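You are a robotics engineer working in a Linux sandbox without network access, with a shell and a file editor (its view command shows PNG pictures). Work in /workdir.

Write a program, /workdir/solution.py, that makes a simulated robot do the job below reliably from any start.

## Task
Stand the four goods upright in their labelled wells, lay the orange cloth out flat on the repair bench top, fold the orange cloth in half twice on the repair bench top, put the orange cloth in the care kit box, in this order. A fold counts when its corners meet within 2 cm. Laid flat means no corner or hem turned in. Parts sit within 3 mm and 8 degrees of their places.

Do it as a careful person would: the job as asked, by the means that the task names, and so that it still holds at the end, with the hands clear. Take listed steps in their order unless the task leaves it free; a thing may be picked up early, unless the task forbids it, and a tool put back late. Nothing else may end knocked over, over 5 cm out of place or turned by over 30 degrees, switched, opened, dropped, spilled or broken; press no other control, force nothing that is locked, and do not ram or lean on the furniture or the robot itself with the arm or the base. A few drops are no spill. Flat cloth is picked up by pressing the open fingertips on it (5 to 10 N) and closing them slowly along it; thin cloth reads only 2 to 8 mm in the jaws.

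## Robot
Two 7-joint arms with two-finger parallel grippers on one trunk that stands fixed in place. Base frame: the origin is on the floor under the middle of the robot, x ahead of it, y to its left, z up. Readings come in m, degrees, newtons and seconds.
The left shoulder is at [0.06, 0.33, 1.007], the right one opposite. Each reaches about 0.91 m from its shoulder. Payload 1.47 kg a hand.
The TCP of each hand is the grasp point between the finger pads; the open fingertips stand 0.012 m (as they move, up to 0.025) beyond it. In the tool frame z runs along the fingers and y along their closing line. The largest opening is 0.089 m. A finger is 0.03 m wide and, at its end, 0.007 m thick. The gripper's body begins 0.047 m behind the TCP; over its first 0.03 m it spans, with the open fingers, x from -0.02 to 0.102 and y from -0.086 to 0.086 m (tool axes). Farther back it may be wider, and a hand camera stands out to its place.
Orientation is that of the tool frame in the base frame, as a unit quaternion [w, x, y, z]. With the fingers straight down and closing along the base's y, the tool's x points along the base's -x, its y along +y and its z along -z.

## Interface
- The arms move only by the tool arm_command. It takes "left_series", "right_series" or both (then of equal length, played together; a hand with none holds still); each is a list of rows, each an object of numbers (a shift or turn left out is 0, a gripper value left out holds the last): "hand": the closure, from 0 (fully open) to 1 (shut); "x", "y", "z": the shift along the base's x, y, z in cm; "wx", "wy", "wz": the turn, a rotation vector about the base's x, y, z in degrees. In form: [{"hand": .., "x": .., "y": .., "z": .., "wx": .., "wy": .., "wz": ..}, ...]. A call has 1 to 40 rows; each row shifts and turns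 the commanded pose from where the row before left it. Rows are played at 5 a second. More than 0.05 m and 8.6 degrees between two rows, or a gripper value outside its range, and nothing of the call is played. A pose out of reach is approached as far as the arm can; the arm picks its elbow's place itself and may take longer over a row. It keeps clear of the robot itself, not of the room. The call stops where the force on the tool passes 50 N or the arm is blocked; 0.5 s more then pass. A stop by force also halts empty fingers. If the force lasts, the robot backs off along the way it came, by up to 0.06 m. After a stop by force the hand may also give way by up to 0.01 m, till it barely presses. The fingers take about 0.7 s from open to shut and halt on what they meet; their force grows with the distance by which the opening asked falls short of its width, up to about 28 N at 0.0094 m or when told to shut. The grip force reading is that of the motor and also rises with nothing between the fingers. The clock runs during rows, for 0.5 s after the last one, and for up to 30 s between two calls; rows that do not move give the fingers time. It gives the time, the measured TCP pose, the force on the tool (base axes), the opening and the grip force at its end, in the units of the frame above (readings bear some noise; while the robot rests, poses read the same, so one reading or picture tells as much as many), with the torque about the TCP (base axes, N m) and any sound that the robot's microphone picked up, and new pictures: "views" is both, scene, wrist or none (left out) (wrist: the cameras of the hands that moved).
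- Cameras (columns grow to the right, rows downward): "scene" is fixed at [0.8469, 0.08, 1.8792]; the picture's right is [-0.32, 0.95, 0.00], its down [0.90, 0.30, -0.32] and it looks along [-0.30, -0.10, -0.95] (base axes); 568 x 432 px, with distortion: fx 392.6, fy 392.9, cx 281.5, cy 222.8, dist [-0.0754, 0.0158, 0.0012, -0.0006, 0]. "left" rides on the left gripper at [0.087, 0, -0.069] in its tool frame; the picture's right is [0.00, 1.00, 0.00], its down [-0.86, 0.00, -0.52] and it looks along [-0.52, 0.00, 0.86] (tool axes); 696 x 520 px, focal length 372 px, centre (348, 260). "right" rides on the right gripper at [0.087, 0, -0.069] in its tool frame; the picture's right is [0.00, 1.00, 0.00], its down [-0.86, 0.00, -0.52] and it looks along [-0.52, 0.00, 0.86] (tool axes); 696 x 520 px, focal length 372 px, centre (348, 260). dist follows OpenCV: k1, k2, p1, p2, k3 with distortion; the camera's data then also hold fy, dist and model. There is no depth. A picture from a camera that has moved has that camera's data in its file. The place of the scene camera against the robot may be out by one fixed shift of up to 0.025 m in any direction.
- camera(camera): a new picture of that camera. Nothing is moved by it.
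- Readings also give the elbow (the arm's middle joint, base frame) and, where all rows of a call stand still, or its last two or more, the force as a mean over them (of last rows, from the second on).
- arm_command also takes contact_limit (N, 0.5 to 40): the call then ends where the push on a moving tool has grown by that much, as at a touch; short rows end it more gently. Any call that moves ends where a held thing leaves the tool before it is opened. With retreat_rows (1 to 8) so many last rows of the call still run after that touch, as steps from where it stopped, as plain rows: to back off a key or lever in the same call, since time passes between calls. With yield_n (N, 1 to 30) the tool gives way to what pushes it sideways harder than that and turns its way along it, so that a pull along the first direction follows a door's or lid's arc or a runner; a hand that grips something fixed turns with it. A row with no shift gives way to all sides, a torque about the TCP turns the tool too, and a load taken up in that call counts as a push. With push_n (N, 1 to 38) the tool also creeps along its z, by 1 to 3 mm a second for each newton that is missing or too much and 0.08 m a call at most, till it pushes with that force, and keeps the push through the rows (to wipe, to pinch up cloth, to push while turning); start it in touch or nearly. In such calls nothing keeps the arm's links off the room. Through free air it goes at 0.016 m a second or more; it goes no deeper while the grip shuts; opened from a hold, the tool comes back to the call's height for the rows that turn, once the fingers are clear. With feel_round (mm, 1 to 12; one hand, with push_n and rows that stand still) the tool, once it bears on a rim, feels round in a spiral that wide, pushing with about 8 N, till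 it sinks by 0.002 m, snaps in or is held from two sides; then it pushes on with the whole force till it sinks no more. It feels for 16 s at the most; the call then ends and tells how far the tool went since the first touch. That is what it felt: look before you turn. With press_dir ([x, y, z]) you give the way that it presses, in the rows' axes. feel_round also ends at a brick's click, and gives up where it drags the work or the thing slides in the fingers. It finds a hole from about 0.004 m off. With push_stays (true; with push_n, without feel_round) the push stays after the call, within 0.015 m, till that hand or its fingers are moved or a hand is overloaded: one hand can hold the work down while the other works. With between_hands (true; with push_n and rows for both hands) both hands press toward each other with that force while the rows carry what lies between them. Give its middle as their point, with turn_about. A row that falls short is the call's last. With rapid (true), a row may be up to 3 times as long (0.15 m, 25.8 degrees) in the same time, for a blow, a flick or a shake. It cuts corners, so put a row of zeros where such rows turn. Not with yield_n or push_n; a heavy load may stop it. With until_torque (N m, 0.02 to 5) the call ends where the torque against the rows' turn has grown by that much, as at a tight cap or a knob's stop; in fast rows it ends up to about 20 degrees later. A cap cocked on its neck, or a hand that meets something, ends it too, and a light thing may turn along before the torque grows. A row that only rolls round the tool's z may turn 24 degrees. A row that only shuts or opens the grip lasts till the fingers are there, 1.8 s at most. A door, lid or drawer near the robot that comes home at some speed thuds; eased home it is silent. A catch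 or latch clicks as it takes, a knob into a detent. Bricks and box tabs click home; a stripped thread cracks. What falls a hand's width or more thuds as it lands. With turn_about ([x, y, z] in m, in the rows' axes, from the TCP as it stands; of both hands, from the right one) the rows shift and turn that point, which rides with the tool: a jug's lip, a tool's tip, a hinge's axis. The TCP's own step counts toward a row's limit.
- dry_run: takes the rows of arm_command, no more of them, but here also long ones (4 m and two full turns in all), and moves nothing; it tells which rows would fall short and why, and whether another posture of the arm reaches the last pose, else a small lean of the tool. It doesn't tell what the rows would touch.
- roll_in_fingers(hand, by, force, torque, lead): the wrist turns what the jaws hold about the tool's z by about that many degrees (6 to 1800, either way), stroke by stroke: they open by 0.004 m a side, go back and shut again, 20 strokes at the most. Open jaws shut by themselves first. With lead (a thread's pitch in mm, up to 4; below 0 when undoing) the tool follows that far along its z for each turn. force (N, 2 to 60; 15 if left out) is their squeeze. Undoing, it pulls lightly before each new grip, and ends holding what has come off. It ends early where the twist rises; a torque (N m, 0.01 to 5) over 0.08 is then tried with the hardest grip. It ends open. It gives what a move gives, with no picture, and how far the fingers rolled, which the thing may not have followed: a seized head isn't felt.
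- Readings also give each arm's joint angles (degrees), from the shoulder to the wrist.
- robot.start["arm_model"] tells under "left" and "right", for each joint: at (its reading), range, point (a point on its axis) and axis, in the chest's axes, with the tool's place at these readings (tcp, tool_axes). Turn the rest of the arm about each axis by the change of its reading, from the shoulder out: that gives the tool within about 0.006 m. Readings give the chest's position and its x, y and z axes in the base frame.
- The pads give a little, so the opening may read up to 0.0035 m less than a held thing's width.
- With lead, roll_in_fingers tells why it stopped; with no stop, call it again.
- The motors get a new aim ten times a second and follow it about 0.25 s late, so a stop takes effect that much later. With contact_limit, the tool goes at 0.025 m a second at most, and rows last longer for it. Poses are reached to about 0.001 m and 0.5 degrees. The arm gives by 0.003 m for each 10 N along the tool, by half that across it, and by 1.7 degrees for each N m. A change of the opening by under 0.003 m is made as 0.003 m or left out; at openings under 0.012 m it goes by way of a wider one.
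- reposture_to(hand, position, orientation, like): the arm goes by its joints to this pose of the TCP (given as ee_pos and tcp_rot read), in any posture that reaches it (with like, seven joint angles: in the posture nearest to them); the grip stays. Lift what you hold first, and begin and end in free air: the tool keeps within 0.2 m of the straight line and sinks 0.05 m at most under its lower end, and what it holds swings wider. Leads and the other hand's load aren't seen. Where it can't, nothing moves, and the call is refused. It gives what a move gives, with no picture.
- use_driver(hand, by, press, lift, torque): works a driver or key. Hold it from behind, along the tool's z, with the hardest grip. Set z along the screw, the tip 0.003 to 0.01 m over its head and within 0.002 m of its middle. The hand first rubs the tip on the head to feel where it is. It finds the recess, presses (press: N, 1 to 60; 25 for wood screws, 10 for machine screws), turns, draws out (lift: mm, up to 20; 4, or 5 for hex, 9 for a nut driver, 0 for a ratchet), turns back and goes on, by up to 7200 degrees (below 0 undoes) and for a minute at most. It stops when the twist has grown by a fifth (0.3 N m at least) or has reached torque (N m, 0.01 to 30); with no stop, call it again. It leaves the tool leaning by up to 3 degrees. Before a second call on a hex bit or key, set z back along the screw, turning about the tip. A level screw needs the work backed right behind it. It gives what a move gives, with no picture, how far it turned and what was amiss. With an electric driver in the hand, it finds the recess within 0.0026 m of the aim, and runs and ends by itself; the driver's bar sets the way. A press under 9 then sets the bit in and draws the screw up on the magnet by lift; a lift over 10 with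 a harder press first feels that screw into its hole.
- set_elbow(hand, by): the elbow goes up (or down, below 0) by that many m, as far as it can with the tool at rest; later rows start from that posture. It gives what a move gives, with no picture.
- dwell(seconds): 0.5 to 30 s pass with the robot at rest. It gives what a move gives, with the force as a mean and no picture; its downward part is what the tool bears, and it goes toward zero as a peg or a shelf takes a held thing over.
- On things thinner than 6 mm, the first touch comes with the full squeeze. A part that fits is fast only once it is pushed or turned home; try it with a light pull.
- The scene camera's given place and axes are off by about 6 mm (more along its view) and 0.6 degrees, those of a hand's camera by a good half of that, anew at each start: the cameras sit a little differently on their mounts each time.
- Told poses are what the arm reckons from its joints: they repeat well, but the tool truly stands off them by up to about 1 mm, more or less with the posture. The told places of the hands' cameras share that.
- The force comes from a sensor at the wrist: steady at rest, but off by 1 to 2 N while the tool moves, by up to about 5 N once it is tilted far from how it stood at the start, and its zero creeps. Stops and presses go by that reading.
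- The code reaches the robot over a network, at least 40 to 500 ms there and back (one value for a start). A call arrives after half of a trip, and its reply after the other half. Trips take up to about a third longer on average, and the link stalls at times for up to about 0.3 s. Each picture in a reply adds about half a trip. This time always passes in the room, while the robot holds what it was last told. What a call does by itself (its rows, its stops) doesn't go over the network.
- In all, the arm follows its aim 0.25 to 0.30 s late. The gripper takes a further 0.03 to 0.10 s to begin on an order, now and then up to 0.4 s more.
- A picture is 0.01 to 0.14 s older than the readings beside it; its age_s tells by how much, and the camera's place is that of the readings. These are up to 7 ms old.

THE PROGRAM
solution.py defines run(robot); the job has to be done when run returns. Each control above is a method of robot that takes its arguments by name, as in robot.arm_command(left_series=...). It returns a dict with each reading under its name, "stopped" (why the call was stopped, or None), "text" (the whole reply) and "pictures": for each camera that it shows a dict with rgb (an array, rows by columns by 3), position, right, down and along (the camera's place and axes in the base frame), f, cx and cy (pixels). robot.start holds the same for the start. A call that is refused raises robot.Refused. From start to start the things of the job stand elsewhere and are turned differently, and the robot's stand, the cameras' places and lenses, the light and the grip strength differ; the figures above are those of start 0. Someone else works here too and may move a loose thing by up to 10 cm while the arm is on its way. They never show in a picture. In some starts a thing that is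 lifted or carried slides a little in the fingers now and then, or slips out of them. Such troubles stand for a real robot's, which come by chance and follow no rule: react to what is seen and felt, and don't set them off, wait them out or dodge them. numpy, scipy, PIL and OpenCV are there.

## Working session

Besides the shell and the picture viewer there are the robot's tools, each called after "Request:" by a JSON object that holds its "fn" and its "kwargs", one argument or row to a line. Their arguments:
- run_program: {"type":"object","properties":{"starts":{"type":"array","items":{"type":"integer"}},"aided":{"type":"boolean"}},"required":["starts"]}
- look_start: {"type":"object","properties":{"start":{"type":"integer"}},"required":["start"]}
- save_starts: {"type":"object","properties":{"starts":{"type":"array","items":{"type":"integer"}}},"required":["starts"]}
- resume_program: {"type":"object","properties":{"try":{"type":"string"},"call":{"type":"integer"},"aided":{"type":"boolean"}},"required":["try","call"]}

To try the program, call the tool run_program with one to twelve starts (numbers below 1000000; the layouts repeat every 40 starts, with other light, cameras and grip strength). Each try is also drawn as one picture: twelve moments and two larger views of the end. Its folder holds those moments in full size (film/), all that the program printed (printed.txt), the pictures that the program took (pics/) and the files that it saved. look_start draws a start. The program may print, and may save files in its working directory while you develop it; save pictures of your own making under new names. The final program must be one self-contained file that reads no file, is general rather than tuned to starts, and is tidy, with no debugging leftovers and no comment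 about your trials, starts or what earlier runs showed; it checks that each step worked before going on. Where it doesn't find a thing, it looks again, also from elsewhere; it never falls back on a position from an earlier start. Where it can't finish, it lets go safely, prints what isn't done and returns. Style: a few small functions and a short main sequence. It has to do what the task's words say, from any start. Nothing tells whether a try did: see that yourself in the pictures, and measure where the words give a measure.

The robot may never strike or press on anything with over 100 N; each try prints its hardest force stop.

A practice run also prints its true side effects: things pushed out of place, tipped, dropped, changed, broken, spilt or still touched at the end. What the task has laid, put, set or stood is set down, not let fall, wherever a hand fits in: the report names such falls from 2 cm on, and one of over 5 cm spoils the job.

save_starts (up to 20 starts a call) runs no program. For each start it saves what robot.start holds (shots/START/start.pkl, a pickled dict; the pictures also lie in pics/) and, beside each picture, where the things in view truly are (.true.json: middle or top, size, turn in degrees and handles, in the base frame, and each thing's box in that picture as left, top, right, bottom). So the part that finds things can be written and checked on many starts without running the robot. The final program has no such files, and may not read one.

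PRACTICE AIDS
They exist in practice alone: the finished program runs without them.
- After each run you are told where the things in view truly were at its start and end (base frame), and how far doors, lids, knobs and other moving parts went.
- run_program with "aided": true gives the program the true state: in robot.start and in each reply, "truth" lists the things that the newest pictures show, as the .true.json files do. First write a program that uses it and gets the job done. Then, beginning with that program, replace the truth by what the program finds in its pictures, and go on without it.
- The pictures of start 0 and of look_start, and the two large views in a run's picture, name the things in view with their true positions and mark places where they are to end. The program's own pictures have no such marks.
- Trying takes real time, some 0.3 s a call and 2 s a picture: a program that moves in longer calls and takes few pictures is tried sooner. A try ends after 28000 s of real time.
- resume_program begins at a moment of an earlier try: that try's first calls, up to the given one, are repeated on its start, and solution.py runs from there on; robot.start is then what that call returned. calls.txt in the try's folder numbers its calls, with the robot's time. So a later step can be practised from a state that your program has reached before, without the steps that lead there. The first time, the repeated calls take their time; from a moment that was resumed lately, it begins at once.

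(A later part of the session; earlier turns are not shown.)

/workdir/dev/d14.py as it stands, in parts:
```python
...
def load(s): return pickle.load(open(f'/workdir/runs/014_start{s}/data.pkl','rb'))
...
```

```bash
cd /workdir && for s in 0 1; do echo == $s; cut -c1-230 runs/015_start$s/log.txt; done
```

```text
== 0
[c4 t11 r14] box [0.6557, 0.28, 0.3125] [1.0, 1.0, 1.0, 0.5, 1.0, 1.0, 1.0]
[c6 t14 r19] mount left [0.0024, 0.003, 0.003, 0.1182]
[c9 t24 r32] mount right [-0.0001, 0.0005, 0.004, -0.2654]
[c12 t32 r43] box [0.6521, 0.2774, 0.0625] [1.0, 1.0, 1.0, 1.0, 1.0, 1.0, 1.0]
[c19 t46 r64] r sees spray 0.67 tilt 0 err [1.2, 0.5, 0.3] true [0.541, -0.165, 0.808] tilt 0
[c19 t46 r65] r sees tube 0.88 tilt 0 err [-0.4, 1.4, -1.2] true [0.593, -0.424, 0.801] tilt 0
[c19 t46 r65] r sees brush 0.66 tilt 0 err [-0.3, 0.7, 1.0] true [0.646, -0.253, 0.815] tilt 0
[c19 t46 r65] r sees squeegee 0.87 tilt 0 err [-0.4, 0.5, 1.4] yawerr -1.0 true [0.646, -0.321, 0.802] tilt 0
[c24 t60 r84] l sees spray 0.88 tilt 0 err [0.3, -2.0, -3.4] true [0.541, -0.165, 0.808] tilt 0
[c24 t60 r85] MOVE spray well left pick [0.538, -0.1637, 0.8166] -45.0000 [17.6777, -17.6777] to [0.752, 0.355, 0.764] 0.0625 [25.0, 0.0273]
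[c27 t71 r97] taken spray 0.88 tilt 0 err [0.1, -2.1, -3.8] true [0.541, -0.165, 0.808] tilt 0 o 0.0275 0.0889 F [ 0.1 -0.3  0.2]
[c28 t76 r106] over well spray 0.88 tilt 0 err [1.2, -0.8, -3.8] true [0.75, 0.357, 0.855] tilt 0 WELL [0.0, -0.5, 43.0] o 0.0275 0.0889 F [-0.5  0.3 -0.8]
[c29 t76 r109] box [0.6514, 0.28, 0.0625] [1.0, 1.0, 0.7, 0.5, 0.0, 0.5, 0.0]
[c31 t81 r115] touch spray 0.88 tilt 0 err [1.9, -0.4, -4.3] true [0.75, 0.358, 0.812] tilt 0 WELL [0.0, 0.5, 0.0] o 0.0275 0.0889 F [-0.2 -0.2  1.8]
[c33 t85 r121] released spray 0.88 tilt 0 err [2.0, -3.0, 0.0] true [0.75, 0.358, 0.812] tilt 0 WELL [0.0, 0.5, 0.0] o 0.0337 0.0889 F [-0.3  0.1 -0.7]
[c37 t92 r132] l sees spray 0.87 tilt 0 err [1.6, -0.1, -2.8] true [0.75, 0.358, 0.812] tilt 0
[c42 t103 r149] r sees tube 0.87 tilt 0 err [-0.4, 1.1, -0.8] true [0.593, -0.424, 0.801] tilt 0
[c42 t103 r149] r sees squeegee 0.79 tilt 0 err [-1.0, 1.6, -0.1] yawerr 3.0 true [0.646, -0.321, 0.802] tilt 0
[c42 t103 r149] MOVE tube stand right pick [0.5881, -0.4217, 0.8252] -15.0000 [24.1481, -6.4705] to [0.785, -0.05, 0.76] 17.3331 [23.8647, 7.4481]
[c45 t113 r162] taken tube 0.87 tilt 0 err [-0.5, -0.2, -1.0] true [0.593, -0.423, 0.801] tilt 1 o 0.0889 0.0224 F [ 0.3 -0.2 -0.2]
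[c47 t121 r178] STOP stopped in row 2 (right hand): the force on the tool changed by as much as was asked; the commanded 
[c47 t121 r178] set tube 0.87 tilt 0 err [-0.5, -0.1, -1.1] true [0.786, -0.05, 0.801] tilt 0 o 0.0889 0.0224 F [-0.2  0.  -0.2]
[c49 t125 r183] released tube 0.87 tilt 0 err [-1.0, 0.0, 0.0] true [0.786, -0.05, 0.801] tilt 0 o 0.0889 0.0381 F [-0.2  0.3 -0.2]
[c54 t137 r202] l sees tube 0.92 tilt 0 err [-0.1, -1.7, -1.4] true [0.786, -0.05, 0.801] tilt 0
[c54 t137 r202] l sees brush 0.84 tilt 0 err [-0.4, -3.0, 9.3] true [0.646, -0.253, 0.815] tilt 0
[c54 t137 r202] MOVE tube well left pick [0.7805, -0.0485, 0.8236] -30.0000 [30.3109, -17.5] to [0.7513, 0.314, 0.764] 80.0625 [6.0401, 34.4749]
[c57 t147 r214] taken tube 0.92 tilt 0 err [0.2, -1.1, -1.4] true [0.785, -0.051, 0.801] tilt 0 o 0.0224 0.0381 F [-0.1  0.  -0.1]
[c58 t149 r217] NOTE left hand out of reach, approached as far as the arm can row 4 (row 4: joint 1 at its end (1 is at the shoulder); short by 0.019 m and 0.0 degrees)
[c58 t149 r217] over well tube 0.92 tilt 0 err [-0.1, -1.3, -1.7] true [0.785, -0.049, 0.887] tilt 0 o 0.0224 0.0381 F [ 0.3  0.  -0.2]
[c59 t149 r219] box [0.6559, 0.2744, 0.0625] [0.0, 0.0, 0.0, 0.0, 0.1, 0.0, 0.0]
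[c61 t157 r232] STOP stopped in row 2 (left hand): the force on the tool changed by as much as was asked; the commanded p
[c61 t157 r232] touch tube 0.92 tilt 0 err [0.3, -0.2, -1.7] true [0.751, 0.314, 0.805] tilt 0 WELL [1.0, 0.1, 0.0] o 0.0224 0.0381 F [0.1 0.7 0. ]
[c63 t161 r237] released tube 0.92 tilt 0 err [0.3, -1.0, 0.0] true [0.751, 0.315, 0.805] tilt 0 WELL [1.0, 1.1, 0.0] o 0.0279 0.0381 F [-0.6  0.4 -0.5]
[c67 t170 r250] l sees tube 0.62 tilt 0 err [1.6, -2.0, -1.6] true [0.751, 0.315, 0.805] tilt 0
[c70 t180 r264] NOTE left hand out of reach, approached as far as the arm can row 10 (row 10: joint 1 at its end (1 is at the shoulder); short by 0.017 m and 6.0 degrees)
[c71 t180 r266] l sees brush 0.72 tilt 0 err [-0.5, -1.8, -0.7] true [0.646, -0.253, 0.815] tilt 0
[c71 t180 r266] l sees squeegee 0.87 tilt 0 err [0.8, -3.8, 0.5] yawerr 0.0 true [0.646, -0.321, 0.802] tilt 0
[c71 t180 r266] MOVE brush well left pick [0.641, -0.2504, 0.8243] -45.0000 [24.7487, -24.7487] to [0.7514, 0.2763, 0.764] -4.9375 [34.8701, -3.0124]
[c72 t183 r269] NOTE left hand out of reach, approached as far as the arm can row 1 (row 1: joint 1 at its end (1 is at the shoulder); short by 0.008 m and 1.0 degrees)
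[c73 t184 r271] NOTE left hand out of reach, approached as far as the arm can row 1 (row 1: joint 1 at its end (1 is at the shoulder); short by 0.01 m and 1.0 degrees)
[c74 t186 r273] TROUBLE the fingers hold nothing of the right width
[c81 t200 r296] NOTE left hand out of reach, approached as far as the arm can row 10 (row 10: joint 1 at its end (1 is at the shoulder); short by 0.015 m and 6.0 degrees)
[c82 t200 r298] l sees brush 0.73 tilt 6 err [-2.0, 0.1, 4.4] true [0.646, -0.253, 0.815] tilt 0
[c82 t200 r298] l sees squeegee 0.87 tilt 0 err [0.4, -2.9, 1.6] yawerr 0.0 true [0.646, -0.321, 0.802] tilt 0
[c82 t200 r299] MOVE brush well left pick [0.6398, -0.2488, 0.8298] -45.0994 [22.6548, -22.0759] to [0.7514, 0.2763, 0.764] -4.9375 [24.9072, -2.1517]
[c83 t203 r302] NOTE left hand out of reach, approached as far as the arm can row 1 (row 1: joint 1 at its end (1 is at the shoulder); short by 0.009 m and 1.0 degrees)
[c84 t204 r304] NOTE left hand out of reach, approached as far as the arm can row 1 (row 1: joint 1 at its end (1 is at the shoulder); short by 0.01 m and 1.0 degrees)
[c85 t206 r306] TROUBLE the fingers hold nothing of the right width
[c92 t220 r324] NOTE left hand out of reach, approached as far as the arm can row 10 (row 10: joint 1 at its end (1 is at the shoulder); short by 0.017 m and 5.0 degrees)
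[c93 t220 r326] l sees brush 0.72 tilt 6 err [-1.9, 0.4, 4.8] true [0.646, -0.253, 0.815] tilt 0
[c93 t220 r326] l sees squeegee 0.87 tilt 0 err [0.7, -3.2, 0.5] yawerr 1.0 true [0.646, -0.321, 0.802] tilt 0
[c93 t220 r326] MOVE brush well left pick [0.64, -0.2484, 0.8302] -44.9006 [22.0759, -22.6548] to [0.7514, 0.2763, 0.764] -4.9375 [24.9072, -2.1517]
[c94 t222 r328] NOTE left hand out of reach, approached as far as the arm can row 1 (row 1: joint 1 at its end (1 is at the shoulder); short by 0.009 m and 1.0 degrees)
[c95 t224 r330] NOTE left hand out of reach, approached as far as the arm can row 1 (row 1: joint 1 at its end (1 is at the shoulder); short by 0.01 m and 1.0 degrees)
[c96 t225 r333] TROUBLE the fingers hold nothing of the right width
[c105 t245 r360] r sees brush 0.68 tilt 0 err [-1.1, -0.0, 0.8] true [0.646, -0.253, 0.815] tilt 0
[c105 t245 r360] r sees squeegee 0.88 tilt 0 err [1.4, 1.7, 0.9] yawerr -1.0 true [0.646, -0.321, 0.802] tilt 0
[c105 t245 r360] MOVE squeegee stand right pick [0.6396, -0.3193, 0.8267] 0.0000 [45.0, 0.0] to [0.785, 0.025, 0.76] -22.8227 [41.4769, -17.4546]
[c108 t257 r375] taken squeegee 0.88 tilt 0 err [1.3, -0.1, 3.1] yawerr -1.0 true [0.647, -0.32, 0.802] tilt 0 o 0.0121 0.0528 F [ 0.1 -0.2 -0.1]
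[c110 t264 r387] STOP stopped in row 2 (right hand): the force on the tool changed by as much as was asked; the commanded 
[c110 t264 r387] set squeegee 0.88 tilt 0 err [1.0, -0.3, 3.2] yawerr -0.6 true [0.784, 0.025, 0.796] tilt 0 o 0.0121 0.0528 F [-0.1 -0.5  0. ]
[c112 t268 r391] released squeegee 0.88 tilt 0 err [1.0, 0.0, 0.0] yawerr -0.8 true [0.784, 0.025, 0.796] tilt 0 o 0.0121 0.0680 F [ 0.2 -0.4  0.2]
[c117 t280 r411] l sees squeegee 0.96 tilt 0 err [-0.4, -0.7, -0.9] yawerr 0.0 true [0.784, 0.025, 0.796] tilt 0
[c117 t280 r411] MOVE squeegee well left pick [0.7793, 0.026, 0.8211] -22.0000 [23.1796, -9.3652] to [0.7514, 0.2184, 0.764] 0.0625 [25.0, 0.0273]
[c120 t290 r424] taken squeegee 0.96 tilt 0 err [0.2, -0.4, -1.2] yawerr 0.1 true [0.783, 0.024, 0.796] tilt 0 o 0.0528 0.0680 F [ 0.1 -0.3 -0.1]
[c121 t293 r429] over well squeegee 0.96 tilt 0 err [-0.2, -0.5, -0.9] yawerr 0.6 true [0.751, 0.219, 0.841] tilt 0 WELL [1.0, 0.7, 41.0] o 0.0528 0.0680 F [-0.4 -0.1 -0.4]
[c122 t293 r431] box [0.6509, 0.2775, 0.0625] [1.0, 1.0, 0.2, 0.4, 0.6, 0.6, 0.6]
[c124 t298 r438] STOP stopped in row 2 (left hand): the force on the tool changed by as much as was asked; the commanded p
[c124 t298 r438] touch squeegee 0.96 tilt 0 err [-0.4, -1.1, -1.1] yawerr 0.0 true [0.752, 0.219, 0.8] tilt 0 WELL [2.0, 0.7, 0.0] o 0.0528 0.0680 F [-0.5  0.   0.3]
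[c126 t302 r443] released squeegee 0.96 tilt 0 err [-0.6, -0.6, 0.0] yawerr 0.1 true [0.752, 0.219, 0.8] tilt 0 WELL [2.0, 0.7, 0.0] o 0.0581 0.0680 F [-0.2 -0.1 -0.6]
[c130 t309 r456] l sees squeegee 0.86 tilt 8 err [1.7, -0.9, 3.7] yawerr 1.1 true [0.752, 0.219, 0.8] tilt 0
[c134 t318 r469] l sees squeegee 0.86 tilt 8 err [1.3, -1.0, 4.1] yawerr 0.0 true [0.752, 0.219, 0.8] tilt 0
[c134 t318 r469] MOVE squeegee well left pick [0.7447, 0.2177, 0.8291] -0.1412 [33.7505, 0.5769] to [0.7514, 0.2184, 0.764] 0.0625 [25.0, 0.0273]
[c137 t328 r481] taken squeegee 0.86 tilt 8 err [1.3, -1.0, 4.3] yawerr -0.0 true [0.752, 0.219, 0.8] tilt 0 o 0.0528 0.0680 F [-0.2  0.1 -0.5]
[c138 t330 r484] over well squeegee 0.86 tilt 0 err [2.4, -0.9, 4.4] yawerr 0.1 true [0.749, 0.219, 0.836] tilt 9 WELL [-1.0, 0.7, 36.0] o 0.0528 0.0680 F [-0.2  0.2 -0.4]
[c139 t330 r486] box [0.6509, 0.2774, 0.0625] [1.0, 1.0, 0.2, 0.5, 0.6, 0.7, 0.6]
[c141 t334 r491] STOP stopped in row 1 (left hand): the force on the tool changed by as much as was asked; the commanded p
[c141 t334 r491] touch squeegee 0.86 tilt 0 err [2.4, -0.3, 4.4] yawerr 0.1 true [0.749, 0.219, 0.822] tilt 9 WELL [-1.0, 0.7, 22.0] o 0.0528 0.0680 F [-0.4  0.2  0.7]
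[c142 t352 r525] time_s: 351.8
left_ee_pos: [0.7462, 0.2188, 0.852]
left_tcp_rot: [0.008, 0.976, -0.019, 0.219]
left_ft_force: [0.2, -0.7, 5.0]
left_mean force: [-0.07, 0.14, 4.58]
left_torque: [0.02, -0.06, -0.03]
left_opening: 0.0528
left_gripper_force: 27.4
left_joint angles: [138.0, -84.7, -88.2, 90.1, -103.1, 74.1, 48.3]
left_elbow: [0.3121, 0.4859, 1.0362]
right_ee_pos: [0.41, -0.4591, 1.0575]
right_tcp_rot: [0.001, 0.999, -0.002, 0.041]
right_ft_force: [0.2, -0.6, 0.6]
right_mean force: [0.33, -0.54, 0.66]
right_torque: [0.09, 0.04, 0.01]
right_opening: 0.068
right_gripper_force: 0.0
right_joint angles: [-142.7, 37.3, 136.4, 125.5, -25.2, 79.3, 3.2]
right_elbow: [-0.0351, -0.448, 1.2629]
left joints allow a turn about the tool's z of: [220.0, -130.0]
the left tool went since the first touch: [-0.0006, -0.0001, -0.0002]
chest position: [-0.0001, 0.0001, 1.0071]
chest axes: [[1.0, 0.0, 0.0001], [0.0, 1.0, 0.0], [-0.0001, 0.0, 1.0]]
[c142 t352 r525] felt squeegee 0.86 tilt 0 err [2.0, -0.6, 4.1] yawerr -0.3 true [0.749, 0.219, 0.822] tilt 9 WELL [1.0, 0.7, 22.0] o 0.0528 0.0680 F [ 0.2 -0.7  5. ]
[c144 t356 r530] released squeegee 0.86 tilt 0 err [-74.6, 5.4, 36.0] yawerr 0.1 true [0.826, 0.213, 0.764] tilt 90 o 0.0581 0.0680 F [-0.2  0.1 -0.3]
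[c148 t363 r539] l sees squeegee 0.89 tilt 76 err [-2.8, -1.3, -1.1] yawerr -0.1 true [0.826, 0.213, 0.764] tilt 90
[c151 t372 r549] NOTE left hand out of reach, approached as far as the arm can row 10 (row 10: joint 1 at its end (1 is at the shoulder); short by 0.015 m and 6.0 degrees)
[c152 t372 r551] l sees brush 0.72 tilt 0 err [-1.3, -0.4, 2.6] true [0.646, -0.253, 0.815] tilt 0
[c152 t372 r551] MOVE brush well left pick [0.6403, -0.2489, 0.8276] -45.0000 [24.7487, -24.7487] to [0.7514, 0.2763, 0.764] -4.9375 [34.8701, -3.0124]
[c153 t375 r553] NOTE left hand out of reach, approached as far as the arm can row 1 (row 1: joint 1 at its end (1 is at the shoulder); short by 0.01 m and 1.0 degrees)
[c154 t376 r554] NOTE left hand out of reach, approached as far as the arm can row 1 (row 1: joint 1 at its end (1 is at the shoulder); short by 0.01 m and 1.0 degrees)
[c155 t377 r556] TROUBLE the fingers hold nothing of the right width
[c162 t392 r570] NOTE left hand out of reach, approached as far as the arm can row 10 (row 10: joint 1 at its end (1 is at the shoulder); short by 0.015 m and 6.0 degrees)
[c163 t392 r572] l sees brush 0.73 tilt 6 err [-1.6, 0.5, 3.5] true [0.646, -0.253, 0.815] tilt 0
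[c163 t392 r572] MOVE brush well left pick [0.6405, -0.2483, 0.8289] -44.8015 [21.4741, -22.6326] to [0.7514, 0.2763, 0.764] -4.9375 [24.9072, -2.1517]
[c164 t394 r575] NOTE left hand out of reach, approached as far as the arm can row 1 (row 1: joint 1 at its end (1 is at the shoulder); short by 0.008 m and 1.0 degrees)
[c165 t396 r576] NOTE left hand out of reach, approached as far as the arm can row 1 (row 1: joint 1 at its end (1 is at the shoulder); short by 0.01 m and 1.0 degrees)
[c166 t397 r577] TROUBLE the fingers hold nothing of the right width
[c173 t412 r592] NOTE left hand out of reach, approached as far as the arm can row 10 (row 10: joint 1 at its end (1 is at the shoulder); short by 0.015 m and 6.0 degrees)
[c174 t412 r594] l sees brush 0.73 tilt 0 err [-0.8, -0.9, 1.4] true [0.646, -0.253, 0.815] tilt 0
[c174 t412 r594] MOVE brush well left pick [0.6407, -0.2495, 0.8264] -45.0000 [24.7487, -24.7487] to [0.7514, 0.2763, 0.764] -4.9375 [34.8701, -3.0124]
[c175 t414 r596] NOTE left hand out of reach, approached as far as the arm can row 1 (row 1: joint 1 at its end (1 is at the shoulder); short by 0.008 m and 1.0 degrees)
[c176 t415 r598] NOTE left hand out of reach, approached as far as the arm can row 1 (row 1: joint 1 at its end (1 is at the shoulder); short by 0.008 m and 1.0 degrees)
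[c177 t417 r600] TROUBLE the fingers hold nothing of the right width
[c185 t433 r616] l sees squeegee 0.89 tilt 78 err [-5.8, -1.6, -1.5] yawerr -0.0 true [0.826, 0.213, 0.764] tilt 90
[c185 t433 r616] no move squeegee None
[c189 t441 r627] l sees squeegee 0.89 tilt 79 err [-5.5, -1.6, -1.5] yawerr -0.0 true [0.826, 0.213, 0.764] tilt 90
[c189 t441 r627] no move squeegee None
[c193 t450 r637] l sees squeegee 0.90 tilt 78 err [-5.5, -1.6, -1.5] yawerr -0.0 true [0.826, 0.213, 0.764] tilt 90
[c193 t450 r637] no move squeegee None
== 1
[c4 t10 r13] box [0.6519, 0.285, 0.4375] [1.0, 1.0, 1.0, 1.0, 1.0, 1.0, 1.0]
[c6 t13 r17] mount left [0.0041, 0.0039, -0.001, 0.421]
[c9 t22 r29] mount right [0.0005, -0.0027, -0.0076, 0.0642]
[c12 t30 r40] box [0.6489, 0.2806, 0.0] [1.0, 1.0, 1.0, 1.0, 1.0, 1.0, 1.0]
[c19 t42 r60] r sees spray 0.83 tilt 90 err [1.6, 2.5, -1.0] true [0.511, -0.315, 0.774] tilt 90
[c19 t42 r60] r sees tube 0.91 tilt 0 err [1.5, 0.1, -0.1] true [0.5, -0.048, 0.801] tilt 0
[c19 t42 r60] r sees brush 0.70 tilt 0 err [0.2, 3.1, 1.8] true [0.61, -0.34, 0.815] tilt 0
[c19 t42 r60] r sees squeegee 0.81 tilt 0 err [-4.7, 0.7, -4.0] yawerr -2.0 true [0.621, -0.407, 0.802] tilt 0
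[c23 t49 r71] r sees spray 0.91 tilt 90 err [1.3, 1.9, -0.4] true [0.511, -0.315, 0.774] tilt 90
[c23 t49 r72] r sees brush 0.70 tilt 0 err [-0.5, 1.1, -0.4] true [0.61, -0.34, 0.815] tilt 0
[c23 t49 r72] r sees squeegee 0.88 tilt 0 err [-0.6, -0.1, 0.9] yawerr -0.0 true [0.621, -0.407, 0.802] tilt 0
[c23 t49 r72] MOVE spray stand right pick [0.5008, -0.3147, 0.7864] 8.0000 [59.4161, 8.3504] to [0.685, -0.15, 0.76] -67.5256 [-11.4681, 27.7215]
[c26 t61 r88] taken spray 0.91 tilt 90 err [1.8, 1.1, -0.4] true [0.511, -0.314, 0.774] tilt 90 o 0.0889 0.0276 F [0.2 0.  0. ]
[c28 t69 r102] STOP stopped in row 2 (right hand): the force on the tool changed by as much as was asked; the commanded 
[c28 t69 r102] set spray 0.91 tilt 0 err [-0.3, 0.2, -1.9] true [0.685, -0.151, 0.808] tilt 0 o 0.0889 0.0276 F [ 0.1  0.2 -0.1]
[c30 t73 r106] released spray 0.91 tilt 0 err [0.0, 1.0, 0.0] true [0.685, -0.151, 0.808] tilt 0 o 0.0889 0.0432 F [ 0.1  0.2 -0.1]
[c35 t83 r121] l sees spray 0.29 true [0.685, -0.151, 0.808] tilt 0
[c35 t83 r121] no move spray None
[c40 t95 r137] r sees spray 0.88 tilt 0 err [-0.2, 0.5, -1.8] true [0.685, -0.151, 0.808] tilt 0
[c40 t95 r138] r sees brush 0.70 tilt 6 err [1.1, 3.4, 3.3] true [0.61, -0.34, 0.815] tilt 0
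[c40 t95 r138] r sees squeegee 0.82 tilt 0 err [-4.3, 0.6, -3.3] yawerr -1.0 true [0.621, -0.407, 0.802] tilt 0
[c44 t106 r155] NOTE left hand out of reach, approached as far as the arm can row 13 (row 13: joint 1 at its end (1 is at the shoulder); short by 0.003 m and 1.0 degrees)
[c45 t106 r156] l sees spray 0.30 true [0.685, -0.151, 0.808] tilt 0
[c45 t106 r157] no move spray None
[c49 t114 r170] l sees tube 0.89 tilt 0 err [4.0, 1.0, -3.3] true [0.5, -0.048, 0.801] tilt 0
[c49 t114 r170] MOVE tube well left pick [0.5007, -0.0437, 0.8227] -45.0000 [17.6777, -17.6777] to [0.7489, 0.3145, 0.764] -0.0000 [25.0, -0.0]
[c52 t124 r182] taken tube 0.89 tilt 0 err [3.5, 1.1, -3.6] true [0.501, -0.048, 0.801] tilt 0 o 0.0224 0.0889 F [-0.3  0.1  0.3]
[c53 t129 r190] over well tube 0.89 tilt 0 err [2.0, 2.6, -2.8] true [0.747, 0.312, 0.848] tilt 1 WELL [-3.0, -1.9, 43.0] o 0.0224 0.0889 F [0.1 0.2 0.3]
[c54 t129 r192] box [0.6516, 0.2831, 0.25] [1.0, 1.0, 0.5, 1.0, 1.0, 1.0, 1.0]
[c56 t133 r199] touch tube 0.89 tilt 0 err [2.1, 2.5, -3.5] true [0.749, 0.315, 0.805] tilt 0 WELL [0.0, 1.1, 0.0] o 0.0224 0.0889 F [-0.1  0.3  2.7]
[c58 t136 r203] released tube 0.89 tilt 0 err [-0.1, -0.5, 0.0] true [0.749, 0.315, 0.805] tilt 0 WELL [0.0, 1.1, 0.0] o 0.0281 0.0889 F [-0.1  0.3  0.3]
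[c62 t142 r214] l sees tube 0.63 tilt 0 err [2.6, 4.0, -2.0] true [0.749, 0.315, 0.805] tilt 0
[c65 t151 r224] NOTE left hand out of reach, approached as far as the arm can row 6 (row 6: joint 1 at its end (1 is at the shoulder); short by 0.003 m and 1.0 degrees)
[c66 t151 r226] l sees brush 0.79 tilt 6 err [3.5, 2.5, 2.7] true [0.61, -0.34, 0.815] tilt 0
[c66 t151 r226] l sees squeegee 0.59 tilt 0 err [3.1, 3.0, 8.2] yawerr 2.0 true [0.621, -0.407, 0.802] tilt 0
[c66 t151 r226] MOVE brush well left pick [0.6077, -0.3311, 0.8255] -43.8752 [34.7692, -37.6393] to [0.7516, 0.2798, 0.764] 0.2500 [44.9996, 0.1963]
[c67 t153 r228] NOTE left hand out of reach, approached as far as the arm can row 1 (row 1: joint 1 at its end (1 is at the shoulder); short by 0.01 m and 1.0 degrees)
[c68 t154 r229] NOTE left hand out of reach, approached as far as the arm can row 1 (row 1: joint 1 at its end (1 is at the shoulder); short by 0.011 m and 1.0 degrees)
[c69 t155 r230] TROUBLE the fingers hold nothing of the right width
[c76 t166 r244] NOTE left hand out of reach, approached as far as the arm can row 6 (row 6: joint 1 at its end (1 is at the shoulder); short by 0.005 m and 1.0 degrees)
[c77 t166 r245] l sees brush 0.78 tilt 0 err [4.2, 0.2, -1.9] true [0.61, -0.34, 0.815] tilt 0
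[c77 t166 r246] l sees squeegee 0.57 tilt 0 err [6.8, -2.7, -2.9] yawerr 1.0 true [0.621, -0.407, 0.802] tilt 0
[c77 t166 r246] MOVE brush well left pick [0.6074, -0.333, 0.8196] -45.0000 [42.4264, -42.4264] to [0.7516, 0.2798, 0.764] 0.2500 [59.9994, 0.2618]
[c78 t168 r248] NOTE left hand out of reach, approached as far as the arm can row 1 (row 1: joint 1 at its end (1 is at the shoulder); short by 0.009 m and 1.0 degrees)
[c79 t169 r249] NOTE left hand out of reach, approached as far as the arm can row 1 (row 1: joint 1 at its end (1 is at the shoulder); short by 0.01 m and 1.0 degrees)
[c80 t171 r251] TROUBLE the fingers hold nothing of the right width
[c87 t182 r266] NOTE left hand out of reach, approached as far as the arm can row 6 (row 6: joint 1 at its end (1 is at the shoulder); short by 0.008 m and 2.0 degrees)
[c88 t182 r268] l sees brush 0.77 tilt 0 err [3.3, 2.0, 2.0] true [0.61, -0.34, 0.815] tilt 0
[c88 t182 r268] MOVE brush well left pick [0.6066, -0.3312, 0.8235] -45.0000 [42.4264, -42.4264] to [0.7516, 0.2798, 0.764] 0.2500 [59.9994, 0.2618]
[c89 t184 r270] NOTE left hand out of reach, approached as far as the arm can row 1 (row 1: joint 1 at its end (1 is at the shoulder); short by 0.009 m and 1.0 degrees)
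[c90 t185 r271] NOTE left hand out of reach, approached as far as the arm can row 1 (row 1: joint 1 at its end (1 is at the shoulder); short by 0.01 m and 1.0 degrees)
[c91 t186 r274] TROUBLE the fingers hold nothing of the right width
[c100 t203 r302] r sees spray 0.95 tilt 0 err [-1.0, -3.0, 2.3] true [0.685, -0.151, 0.808] tilt 0
[c100 t203 r302] r sees brush 0.73 tilt 0 err [-0.5, 0.4, 1.9] true [0.61, -0.34, 0.815] tilt 0
[c100 t203 r303] r sees squeegee 0.89 tilt 0 err [2.0, 0.9, -0.2] yawerr -1.0 true [0.621, -0.407, 0.802] tilt 0
[c100 t203 r303] MOVE squeegee stand right pick [0.623, -0.4061, 0.8288] -81.0000 [0.0, 0.0] to [0.56, 0.075, 0.76] 62.9740 [0.0, 0.0]
[c103 t213 r314] taken squeegee 0.89 tilt 0 err [0.1, 0.1, -0.1] yawerr 0.3 true [0.623, -0.406, 0.802] tilt 1 o 0.0120 0.0068 F [-0.1  0.   0.1]
[c105 t222 r329] STOP stopped in row 2 (right hand): the force on the tool changed by as much as was asked; the commanded 
[c105 t222 r329] set squeegee 0.89 tilt 0 err [-0.7, -0.1, 0.0] yawerr -0.2 true [0.561, 0.075, 0.796] tilt 0 o 0.0120 0.0068 F [0.  0.2 0.1]
[c107 t225 r334] released squeegee 0.89 tilt 0 err [0.0, 0.0, 0.0] yawerr -0.0 true [0.56, 0.075, 0.796] tilt 0 o 0.0120 0.0208 F [0.1 0.1 0.1]
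[c112 t236 r351] l sees squeegee 0.49 true [0.56, 0.075, 0.796] tilt 0
[c112 t236 r351] no move squeegee None
[c117 t246 r366] r sees spray 0.89 tilt 0 err [-0.1, 0.9, -1.4] true [0.685, -0.151, 0.808] tilt 0
[c117 t246 r366] r sees brush 0.70 tilt 0 err [-1.6, 2.1, -1.3] true [0.611, -0.34, 0.815] tilt 0
[c121 t254 r380] r sees spray 0.90 tilt 0 err [-0.1, 0.9, -1.8] true [0.685, -0.151, 0.808] tilt 0
[c121 t254 r380] r sees brush 0.77 tilt 6 err [0.4, 1.2, 0.0] true [0.611, -0.34, 0.815] tilt 0
[c121 t254 r380] r sees squeegee 0.65 tilt 0 err [-2.9, -2.8, 4.3] yawerr 5.0 true [0.56, 0.075, 0.796] tilt 0
[c126 t266 r397] l sees squeegee 0.54 tilt 0 err [2.0, 2.1, -2.5] yawerr 1.0 true [0.56, 0.075, 0.796] tilt 0
[c126 t266 r397] MOVE squeegee well left pick [0.5578, 0.0791, 0.8194] -26.0000 [22.4699, -10.9593] to [0.7519, 0.2219, 0.764] 0.2500 [24.9998, 0.1091]
[c129 t275 r408] taken squeegee 0.54 tilt 0 err [1.5, 2.7, -2.3] yawerr 1.2 true [0.56, 0.074, 0.796] tilt 0 o 0.0533 0.0889 F [-0.2  0.2  0.5]
[c130 t279 r415] over well squeegee 0.54 tilt 0 err [0.1, 2.8, -2.3] yawerr 1.1 true [0.752, 0.219, 0.842] tilt 0 WELL [3.0, 0.7, 42.0] o 0.0533 0.0889 F [-0.1  0.3  0. ]
[c131 t279 r418] box [0.6505, 0.2822, 0.375] [1.0, 1.0, 0.3, 1.0, 0.8, 1.0, 0.6]
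[c133 t283 r426] STOP stopped in row 2 (left hand): the force on the tool changed by as much as was asked; the commanded p
[c133 t283 r426] touch squeegee 0.54 tilt 0 err [0.0, 2.8, -1.8] yawerr 1.1 true [0.751, 0.218, 0.8] tilt 0 WELL [2.0, -0.3, 0.0] o 0.0533 0.0889 F [-0.3  0.3  1. ]
[c135 t286 r430] released squeegee 0.54 tilt 0 err [0.9, 3.9, 0.0] yawerr 1.3 true [0.751, 0.218, 0.8] tilt 0 WELL [2.0, -0.3, 0.0] o 0.0580 0.0889 F [0.  0.4 0.4]
[c139 t293 r442] l sees squeegee 0.85 tilt 9 err [3.3, 3.5, 2.9] yawerr 0.9 true [0.751, 0.218, 0.8] tilt 0
[c142 t302 r455] NOTE left hand out of reach, approached as far as the arm can row 13 (row 13: joint 1 at its end (1 is at the shoulder); short by 0.004 m and 1.0 degrees)
[c143 t302 r457] l sees spray 0.32 true [0.685, -0.151, 0.808] tilt 0
[c143 t302 r457] no move spray None
[c148 t313 r473] r sees spray 0.89 tilt 0 err [-0.3, 1.0, -2.2] true [0.685, -0.151, 0.808] tilt 0
[c148 t313 r473] r sees brush 0.71 tilt 0 err [-1.9, 2.0, -1.3] true [0.611, -0.34, 0.815] tilt 0
[c152 t325 r489] NOTE left hand out of reach, approached as far as the arm can row 13 (row 13: joint 1 at its end (1 is at the shoulder); short by 0.005 m and 2.0 degrees)
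[c153 t325 r491] l sees spray 0.31 true [0.685, -0.151, 0.808] tilt 0
[c153 t325 r491] no move spray None
[c158 t336 r507] r sees spray 0.89 tilt 0 err [-0.2, 0.8, -1.8] true [0.685, -0.151, 0.808] tilt 0
[c158 t336 r508] r sees brush 0.71 tilt 0 err [-1.8, 2.1, -0.9] true [0.611, -0.34, 0.815] tilt 0
[c162 t348 r521] NOTE left hand out of reach, approached as far as the arm can row 13 (row 13: joint 1 at its end (1 is at the shoulder); short by 0.005 m and 2.0 degrees)
[c163 t348 r522] l sees spray 0.31 true [0.685, -0.151, 0.808] tilt 0
[c163 t348 r522] no move spray None
[c166 t354 r531] NOTE left hand out of reach, approached as far as the arm can row 6 (row 6: joint 1 at its end (1 is at the shoulder); short by 0.004 m and 1.0 degrees)
[c167 t354 r533] l sees brush 0.78 tilt 0 err [2.9, 1.7, 1.1] true [0.611, -0.34, 0.815] tilt 0
[c167 t354 r533] MOVE brush well left pick [0.6072, -0.3316, 0.8226] -45.0000 [42.4264, -42.4264] to [0.7505, 0.2791, 0.764] -4.6250 [59.8046, -4.838]
[c168 t356 r535] NOTE left hand out of reach, approached as far as the arm can row 1 (row 1: joint 1 at its end (1 is at the shoulder); short by 0.009 m and 1.0 degrees)
[c169 t357 r536] NOTE left hand out of reach, approached as far as the arm can row 1 (row 1: joint 1 at its end (1 is at the shoulder); short by 0.011 m and 2.0 degrees)
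[c170 t359 r538] TROUBLE the fingers hold nothing of the right width
[c177 t370 r550] NOTE left hand out of reach, approached as far as the arm can row 6 (row 6: joint 1 at its end (1 is at the shoulder); short by 0.006 m and 2.0 degrees)
[c178 t370 r552] l sees brush 0.78 tilt 0 err [3.0, 1.7, 1.1] true [0.611, -0.34, 0.815] tilt 0
[c178 t370 r552] MOVE brush well left pick [0.6073, -0.3315, 0.8226] -45.0000 [42.4264, -42.4264] to [0.7505, 0.2791, 0.764] -4.6250 [59.8046, -4.838]
[c179 t372 r554] NOTE left hand out of reach, approached as far as the arm can row 1 (row 1: joint 1 at its end (1 is at the shoulder); short by 0.01 m and 2.0 degrees)
[c180 t373 r556] NOTE left hand out of reach, approached as far as the arm can row 1 (row 1: joint 1 at its end (1 is at the shoulder); short by 0.011 m and 2.0 degrees)
[c181 t374 r557] TROUBLE the fingers hold nothing of the right width
[c188 t385 r569] NOTE left hand out of reach, approached as far as the arm can row 6 (row 6: joint 1 at its end (1 is at the shoulder); short by 0.006 m and 2.0 degrees)
[c189 t385 r571] l sees brush 0.75 tilt 0 err [3.6, 0.5, -3.2] true [0.611, -0.34, 0.815] tilt 0
[c189 t385 r571] MOVE brush well left pick [0.6078, -0.3328, 0.8183] -45.0000 [42.4264, -42.4264] to [0.7505, 0.2791, 0.764] -4.6250 [59.8046, -4.838]
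[c190 t387 r573] NOTE left hand out of reach, approached as far as the arm can row 1 (row 1: joint 1 at its end (1 is at the shoulder); short by 0.009 m and 1.0 degrees)
[c191 t388 r574] NOTE left hand out of reach, approached as far as the arm can row 1 (row 1: joint 1 at its end (1 is at the shoulder); short by 0.01 m and 1.0 degrees)
[c192 t390 r575] TROUBLE the fingers hold nothing of the right width
[c200 t405 r594] l sees squeegee 0.84 tilt 9 err [2.1, 3.5, 4.6] yawerr 1.0 true [0.751, 0.218, 0.8] tilt 0
[c200 t405 r594] MOVE squeegee well left pick [0.7443, 0.2215, 0.8294] 0.0000 [34.375, 0.0] to [0.7509, 0.2212, 0.764] 0.3750 [24.9995, 0.1636]
[c203 t414 r603] taken squeegee 0.84 tilt 9 err [2.6, 3.2, 4.9] yawerr 1.1 true [0.751, 0.218, 0.8] tilt 0 o 0.0533 0.0889 F [-0.3  0.4  0.5]
[c204 t416 r607] over well squeegee 0.84 tilt 0 err [2.9, 2.7, 4.8] yawerr 1.2 true [0.748, 0.219, 0.835] tilt 9 WELL [-1.0, 0.7, 35.0] o 0.0533 0.0889 F [0.  0.2 0.4]
[c205 t416 r609] box [0.6509, 0.2821, 0.375] [1.0, 1.0, 0.4, 1.0, 0.8, 0.9, 0.8]
[c207 t419 r613] STOP stopped in row 1 (left hand): the force on the tool changed by as much as was asked; the commanded p
[c207 t419 r613] touch squeegee 0.84 tilt 0 err [2.8, 3.0, 4.7] yawerr 1.1 true [0.748, 0.217, 0.822] tilt 9 WELL [-1.0, -1.3, 22.0] o 0.0533 0.0889 F [-0.3 -0.1  0.7]
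[c208 t433 r637] STOP stopped in row 3 (left hand): it sank and bears again, or is held from two sides; the commanded pose
[c208 t433 r637] time_s: 433.2
left_ee_pos: [0.7506, 0.2181, 0.8367]
left_tcp_rot: [-0.002, 0.976, 0.008, 0.219]
left_ft_force: [-0.6, 0.1, 0.7]
left_mean force: [-0.1, 0.13, 4.67]
left_torque: [0.0, -0.05, -0.05]
left_opening: 0.0533
left_gripper_force: 23.5
left_joint angles: [139.8, -79.3, -95.5, 88.5, -99.1, 68.6, 52.9]
left_elbow: [0.3142, 0.4759, 1.0571]
right_ee_pos: [0.4095, -0.4588, 1.0564]
right_tcp_rot: [-0.003, 0.999, 0.002, 0.043]
right_ft_force: [-0.2, 0.1, 0.0]
right_mean force: [-0.25, 0.1, 0.01]
right_torque: [-0.01, -0.03, 0.0]
right_opening: 0.0889
right_gripper_force: 0.1
right_joint angles: [14.9, -28.8, -28.8, 126.8, -12.6, 74.4, -8.7]
right_elbow: [-0.031, -0.3799, 1.2859]
left joints allow a turn about the tool's z of: [220.0, -120.0]
the left tool went since the first touch: [0.0031, -0.0031, -0.0157]
chest position: [-0.0001, 0.0001, 1.0069]
chest axes: [[1.0, 0.0, 0.0], [0.0, 1.0, 0.0], [0.0, 0.0, 1.0]]
stopped in row 3 (left hand): it sank and bears again, or is held from two sides; the commanded pose is now the measured one
[c208 t433 r637] felt squeegee 0.84 tilt 0 err [3.4, 3.2, 4.8] yawerr 0.9 true [0.752, 0.215, 0.806] tilt 9 WELL [5.0, -2.3, 6.0] o 0.0533 0.0889 F [-0.6  0.1  0.7]
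[c210 t436 r641] released squeegee 0.84 tilt 0 err [2.9, 6.2, 0.0] yawerr 0.4 true [0.748, 0.215, 0.8] tilt 0 WELL [1.0, -1.3, 0.0] o 0.0580 0.0889 F [-0.2  0.2  0.4]
[c214 t443 r650] l sees squeegee 0.85 tilt 9 err [3.4, 3.7, 3.3] yawerr -0.1 true [0.748, 0.215, 0.8] tilt 0
[c218 t451 r662] l sees squeegee 0.77 tilt 0 err [3.6, 3.7, -2.0] yawerr 0.0 true [0.748, 0.215, 0.8] tilt 0
[c218 t451 r662] no move squeegee False
```

View /workdir/start0/pics/000_scene.png

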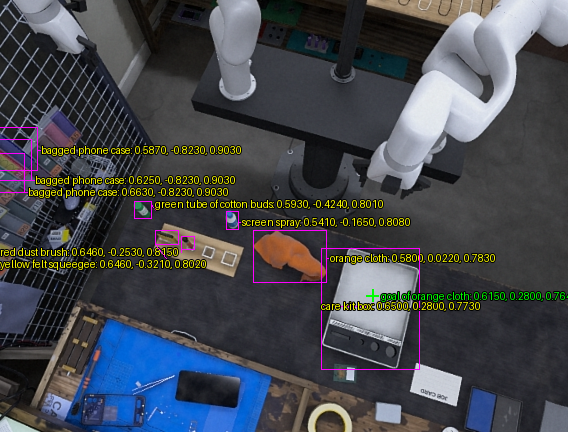

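```bash
cd /workdir && for s in 16 33; do echo == $s; grep -E 'squeegee|box|TROUBLE|NOTE' runs/015_start$s/log.txt | tail -n +9 | cut -c1-190 | head -24; done; python3 -c "
import pickle
s=pickle.load(open('shots/0/start.pkl','rb'))
for h in ('left','right'): print(s['arm_model'][h]['range'], s['arm_model'][h]['point'], s['arm_model'][h]['axis'][0])"
```

```text
== 16
[c88 t200 r314] r sees squeegee 0.89 tilt 0 err [-1.4, 0.3, 1.5] yawerr 0.0 true [0.562, -0.414, 0.802] tilt 0
[c88 t200 r314] MOVE squeegee stand right pick [0.5578, -0.4138, 0.8301] 2.0000 [14.9909, 0.5235] to [0.735, -0.125, 0.76] -33.9848 [12.4378, -8.3846]
[c91 t209 r325] taken squeegee 0.89 tilt 0 err [-1.7, -0.8, 1.5] yawerr -0.2 true [0.562, -0.412, 0.802] tilt 0 o 0.0884 0.0529 F [-0.1 -0.1 -0.1]
[c93 t214 r335] set squeegee 0.89 tilt 0 err [-1.1, 0.3, 1.3] yawerr -0.0 true [0.736, -0.125, 0.796] tilt 0 o 0.0884 0.0529 F [ 0.1 -0.3 -0.3]
[c95 t217 r339] released squeegee 0.89 tilt 0 err [-1.0, 0.0, 0.0] yawerr 0.0 true [0.736, -0.125, 0.796] tilt 0 o 0.0884 0.0681 F [ 0.1 -0.2 -0.3]
[c100 t228 r356] l sees squeegee 0.96 tilt 0 err [-0.2, 0.5, -1.8] yawerr 0.0 true [0.736, -0.125, 0.796] tilt 0
[c100 t228 r356] MOVE squeegee well left pick [0.7294, -0.1202, 0.818] -34.0000 [37.3067, -25.1637] to [0.7508, 0.2184, 0.764] -0.0625 [45.0, -0.0491]
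[c103 t237 r368] taken squeegee 0.96 tilt 0 err [-1.2, 1.2, -2.1] yawerr -0.0 true [0.737, -0.125, 0.796] tilt 0 o 0.0529 0.0681 F [0.3 0.3 0. ]
[c104 t241 r376] over well squeegee 0.96 tilt 0 err [-1.1, 0.2, -1.6] yawerr 0.1 true [0.752, 0.219, 0.841] tilt 1 WELL [2.0, -0.3, 41.0] o 0.0529 0.0681 F [ 0.1  0.3 -0.4]
[c105 t241 r378] box [0.6504, 0.2799, 0.125] [1.0, 1.0, 0.8, 0.2, 0.5, 0.4, 0.5]
[c107 t245 r383] touch squeegee 0.96 tilt 0 err [-1.7, 0.1, -2.1] yawerr 0.1 true [0.752, 0.218, 0.8] tilt 0 WELL [2.0, -0.3, 0.0] o 0.0529 0.0681 F [0.2 0.4 0.3]
[c109 t248 r387] released squeegee 0.96 tilt 0 err [-1.2, 0.4, 0.0] yawerr -0.1 true [0.752, 0.218, 0.8] tilt 0 WELL [2.0, -0.3, 0.0] o 0.0581 0.0681 F [ 0.2  0.3 -0.1]
[c113 t254 r399] l sees squeegee 0.86 tilt 8 err [0.1, 0.4, 3.8] yawerr 0.0 true [0.752, 0.218, 0.8] tilt 0
[c117 t262 r413] l sees squeegee 0.86 tilt 8 err [0.2, 0.5, 3.0] yawerr 0.0 true [0.752, 0.218, 0.8] tilt 0
[c117 t262 r413] MOVE squeegee well left pick [0.7484, 0.2183, 0.8297] -90.0000 [8.125, 0.625] to [0.7505, 0.2184, 0.764] -89.8750 [-0.0, -0.0]
[c120 t273 r427] taken squeegee 0.86 tilt 7 err [-0.4, 0.8, 2.5] yawerr -0.6 true [0.752, 0.218, 0.8] tilt 7 o 0.0070 0.0681 F [ 0.4 -0.2 -0.2]
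[c121 t276 r433] over well squeegee 0.86 tilt 0 err [-0.4, 0.7, 2.4] yawerr 0.2 true [0.751, 0.218, 0.838] tilt 1 WELL [-15.1, 5.2, 38.0] o 0.0067 0.0681 F [-0.1 -0.1 -0.4]
[c122 t276 r435] box [0.6514, 0.2705, 2.0625] [0.0, 0.0, 0.5, 0.0, 1.0, 0.0, 1.0]
[c124 t278 r442] touch squeegee 0.86 tilt 0 err [-0.1, 0.7, 2.6] yawerr 0.1 true [0.751, 0.218, 0.822] tilt 1 WELL [-15.1, 5.2, 22.0] o 0.0067 0.0681 F [-0.1 -0.1  0.1]
[c125 t296 r481] felt squeegee 0.86 tilt 0 err [-0.2, 1.2, 2.3] yawerr 0.4 true [0.75, 0.217, 0.822] tilt 0 WELL [-16.1, 4.2, 22.0] o 0.0067 0.0681 F [ 0.7 -0.7  4.4]
[c127 t299 r486] released squeegee 0.86 tilt 0 err [0.5, 1.4, -22.0] yawerr 1.1 true [0.75, 0.217, 0.822] tilt 0 WELL [-16.1, 4.2, 22.0] o 0.0107 0.0681 F [-0.3 -0.3 -0.1]
[c131 t306 r497] l sees squeegee 0.92 tilt 0 err [-0.2, 1.0, -3.1] yawerr 1.0 true [0.75, 0.217, 0.822] tilt 0
[c135 t314 r510] l sees squeegee 0.92 tilt 0 err [-0.1, 0.5, -3.6] yawerr 1.0 true [0.75, 0.217, 0.822] tilt 0
[c135 t314 r510] MOVE squeegee well left pick [0.7421, 0.2175, 0.8422] 0.0000 [45.0, 0.0] to [0.7505, 0.2184, 0.764] 0.1250 [44.9999, 0.0982]
== 33
[c78 t208 r322] MOVE squeegee stand right pick [0.6124, -0.2988, 0.8288] 18.0000 [14.2658, 4.6353] to [0.735, -0.075, 0.76] -30.9538 [12.8637, -7.7152]
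[c81 t219 r335] taken squeegee 0.90 tilt 0 err [0.6, 0.4, 0.7] yawerr -0.0 true [0.615, -0.298, 0.802] tilt 0 o 0.0884 0.0528 F [ 0.2 -0.3  0. ]
[c83 t225 r345] set squeegee 0.90 tilt 0 err [0.8, 0.2, 0.7] yawerr -0.8 true [0.734, -0.075, 0.796] tilt 0 o 0.0884 0.0528 F [ 0.4 -0.2 -0.2]
[c85 t228 r351] released squeegee 0.90 tilt 0 err [1.0, 0.0, 0.0] yawerr -1.0 true [0.734, -0.075, 0.796] tilt 0 o 0.0884 0.0680 F [ 0.2 -0.1 -0.2]
[c90 t240 r368] l sees squeegee 0.92 tilt 0 err [0.5, 2.8, -0.9] yawerr -1.0 true [0.734, -0.075, 0.796] tilt 0
[c90 t240 r368] MOVE squeegee well left pick [0.7278, -0.0682, 0.8189] -31.0000 [38.5725, -23.1767] to [0.7489, 0.2701, 0.764] -0.0625 [45.0, -0.0491]
[c93 t250 r379] taken squeegee 0.92 tilt 0 err [-1.5, 0.8, -0.5] yawerr -1.0 true [0.736, -0.073, 0.796] tilt 0 o 0.0532 0.0680 F [ 0.  -0.4  0.1]
[c94 t254 r387] over well squeegee 0.92 tilt 0 err [-1.7, 0.2, -0.3] yawerr -0.9 true [0.75, 0.27, 0.84] tilt 0 WELL [3.0, 1.7, 40.0] o 0.0532 0.0680 F [ 0.  -0.5  0. ]
[c95 t254 r390] box [0.6477, 0.3314, 0.3125] [1.0, 1.0, 0.8, 0.3, 0.4, 0.4, 0.5]
[c97 t259 r397] touch squeegee 0.92 tilt 0 err [-1.7, -0.3, -0.4] yawerr -0.3 true [0.75, 0.27, 0.8] tilt 0 WELL [2.0, 1.7, 0.0] o 0.0532 0.0680 F [ 0.2 -0.5  0.2]
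[c99 t263 r403] released squeegee 0.92 tilt 0 err [-1.1, 0.1, 0.0] yawerr -0.1 true [0.75, 0.27, 0.8] tilt 0 WELL [2.0, 1.7, 0.0] o 0.0580 0.0680 F [ 0.1 -0.7 -0.1]
[c103 t270 r415] l sees squeegee 0.83 tilt 8 err [0.2, 1.8, 3.3] yawerr 1.1 true [0.75, 0.27, 0.8] tilt 0
[c107 t279 r428] l sees squeegee 0.84 tilt 8 err [-0.3, 2.0, 3.7] yawerr 1.1 true [0.75, 0.27, 0.8] tilt 0
[c107 t279 r428] MOVE squeegee well left pick [0.7456, 0.271, 0.8304] -89.0000 [8.7159, 2.0274] to [0.7481, 0.2702, 0.764] -89.6875 [-0.0, 0.0]
[c110 t291 r444] taken squeegee 0.84 tilt 8 err [-0.4, 2.0, 4.0] yawerr -0.2 true [0.749, 0.269, 0.8] tilt 7 o 0.0072 0.0680 F [ 1.2 -0.6  0.4]
[c111 t294 r451] over well squeegee 0.84 tilt 0 err [-0.3, 1.7, 3.9] yawerr -0.4 true [0.749, 0.269, 0.836] tilt 2 WELL [-13.1, 4.2, 36.0] o 0.0068 0.0680 F [ 0.  -0.4 -0.2]
[c112 t294 r453] box [0.648, 0.3231, 1.6875] [0.0, 0.0, 0.5, 0.0, 1.0, 0.0, 1.0]
[c114 t297 r458] touch squeegee 0.84 tilt 0 err [-0.6, 1.9, 3.5] yawerr 0.2 true [0.748, 0.269, 0.823] tilt 2 WELL [-14.1, 4.2, 23.0] o 0.0068 0.0680 F [ 0.4 -0.2  0.4]
[c115 t315 r494] felt squeegee 0.84 tilt 0 err [-0.6, 2.2, 3.3] yawerr 0.0 true [0.748, 0.267, 0.823] tilt 2 WELL [-14.1, 2.2, 23.0] o 0.0068 0.0680 F [ 0.3 -1.2  4.7]
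[c117 t319 r499] released squeegee 0.84 tilt 0 err [1.1, 3.2, -22.0] yawerr 1.3 true [0.747, 0.267, 0.822] tilt 0 WELL [-15.1, 2.2, 22.0] o 0.0108 0.0680 F [ 0.2 -0.6 -0.4]
[c121 t326 r511] l sees squeegee 0.90 tilt 0 err [-0.4, 2.5, -2.8] yawerr 0.0 true [0.747, 0.267, 0.822] tilt 0
[c125 t335 r523] l sees squeegee 0.90 tilt 0 err [0.2, 2.5, -3.7] yawerr 0.0 true [0.747, 0.267, 0.822] tilt 0
[c125 t335 r523] MOVE squeegee well left pick [0.7472, 0.2695, 0.8453] -91.0000 [0.0, 0.0] to [0.7481, 0.2702, 0.764] -89.6875 [0.0, 0.0]
[c128 t347 r534] taken squeegee 0.90 tilt 0 err [0.3, 3.3, -3.6] yawerr -0.1 true [0.747, 0.267, 0.822] tilt 0 o 0.0068 0.0680 F [ 0.2 -0.3 -0.1]
[[-175.0, 175.0], [-116.0, 118.0], [-175.0, 175.0], [-3.0, 181.0], [-175.0, 175.0], [-95.0, 178.0], [-175.0, 175.0]] [[0.06, 0.33, 0.0], [0.06, 0.33, 0.0], [-0.0152, 0.3902, 0.2767], [0.0309, 0.3713, 0.2933], [0.3507, 0.2275, 0.2743], [0.3507, 0.2275, 0.2743], [0.4195, 0.1949, 0.1774]] [0.0, 0.0, -1.0]
[[-175.0, 175.0], [-116.0, 118.0], [-175.0, 175.0], [-3.0, 181.0], [-175.0, 175.0], [-95.0, 178.0], [-175.0, 175.0]] [[0.06, -0.33, 0.0], [0.06, -0.33, 0.0], [0.0148, -0.2704, 0.2833], [0.0511, -0.3059, 0.2966], [0.2988, -0.55, 0.3454], [0.2988, -0.55, 0.3454], [0.3525, -0.6037, 0.2484]] [0.0, 0.0, 1.0]
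```

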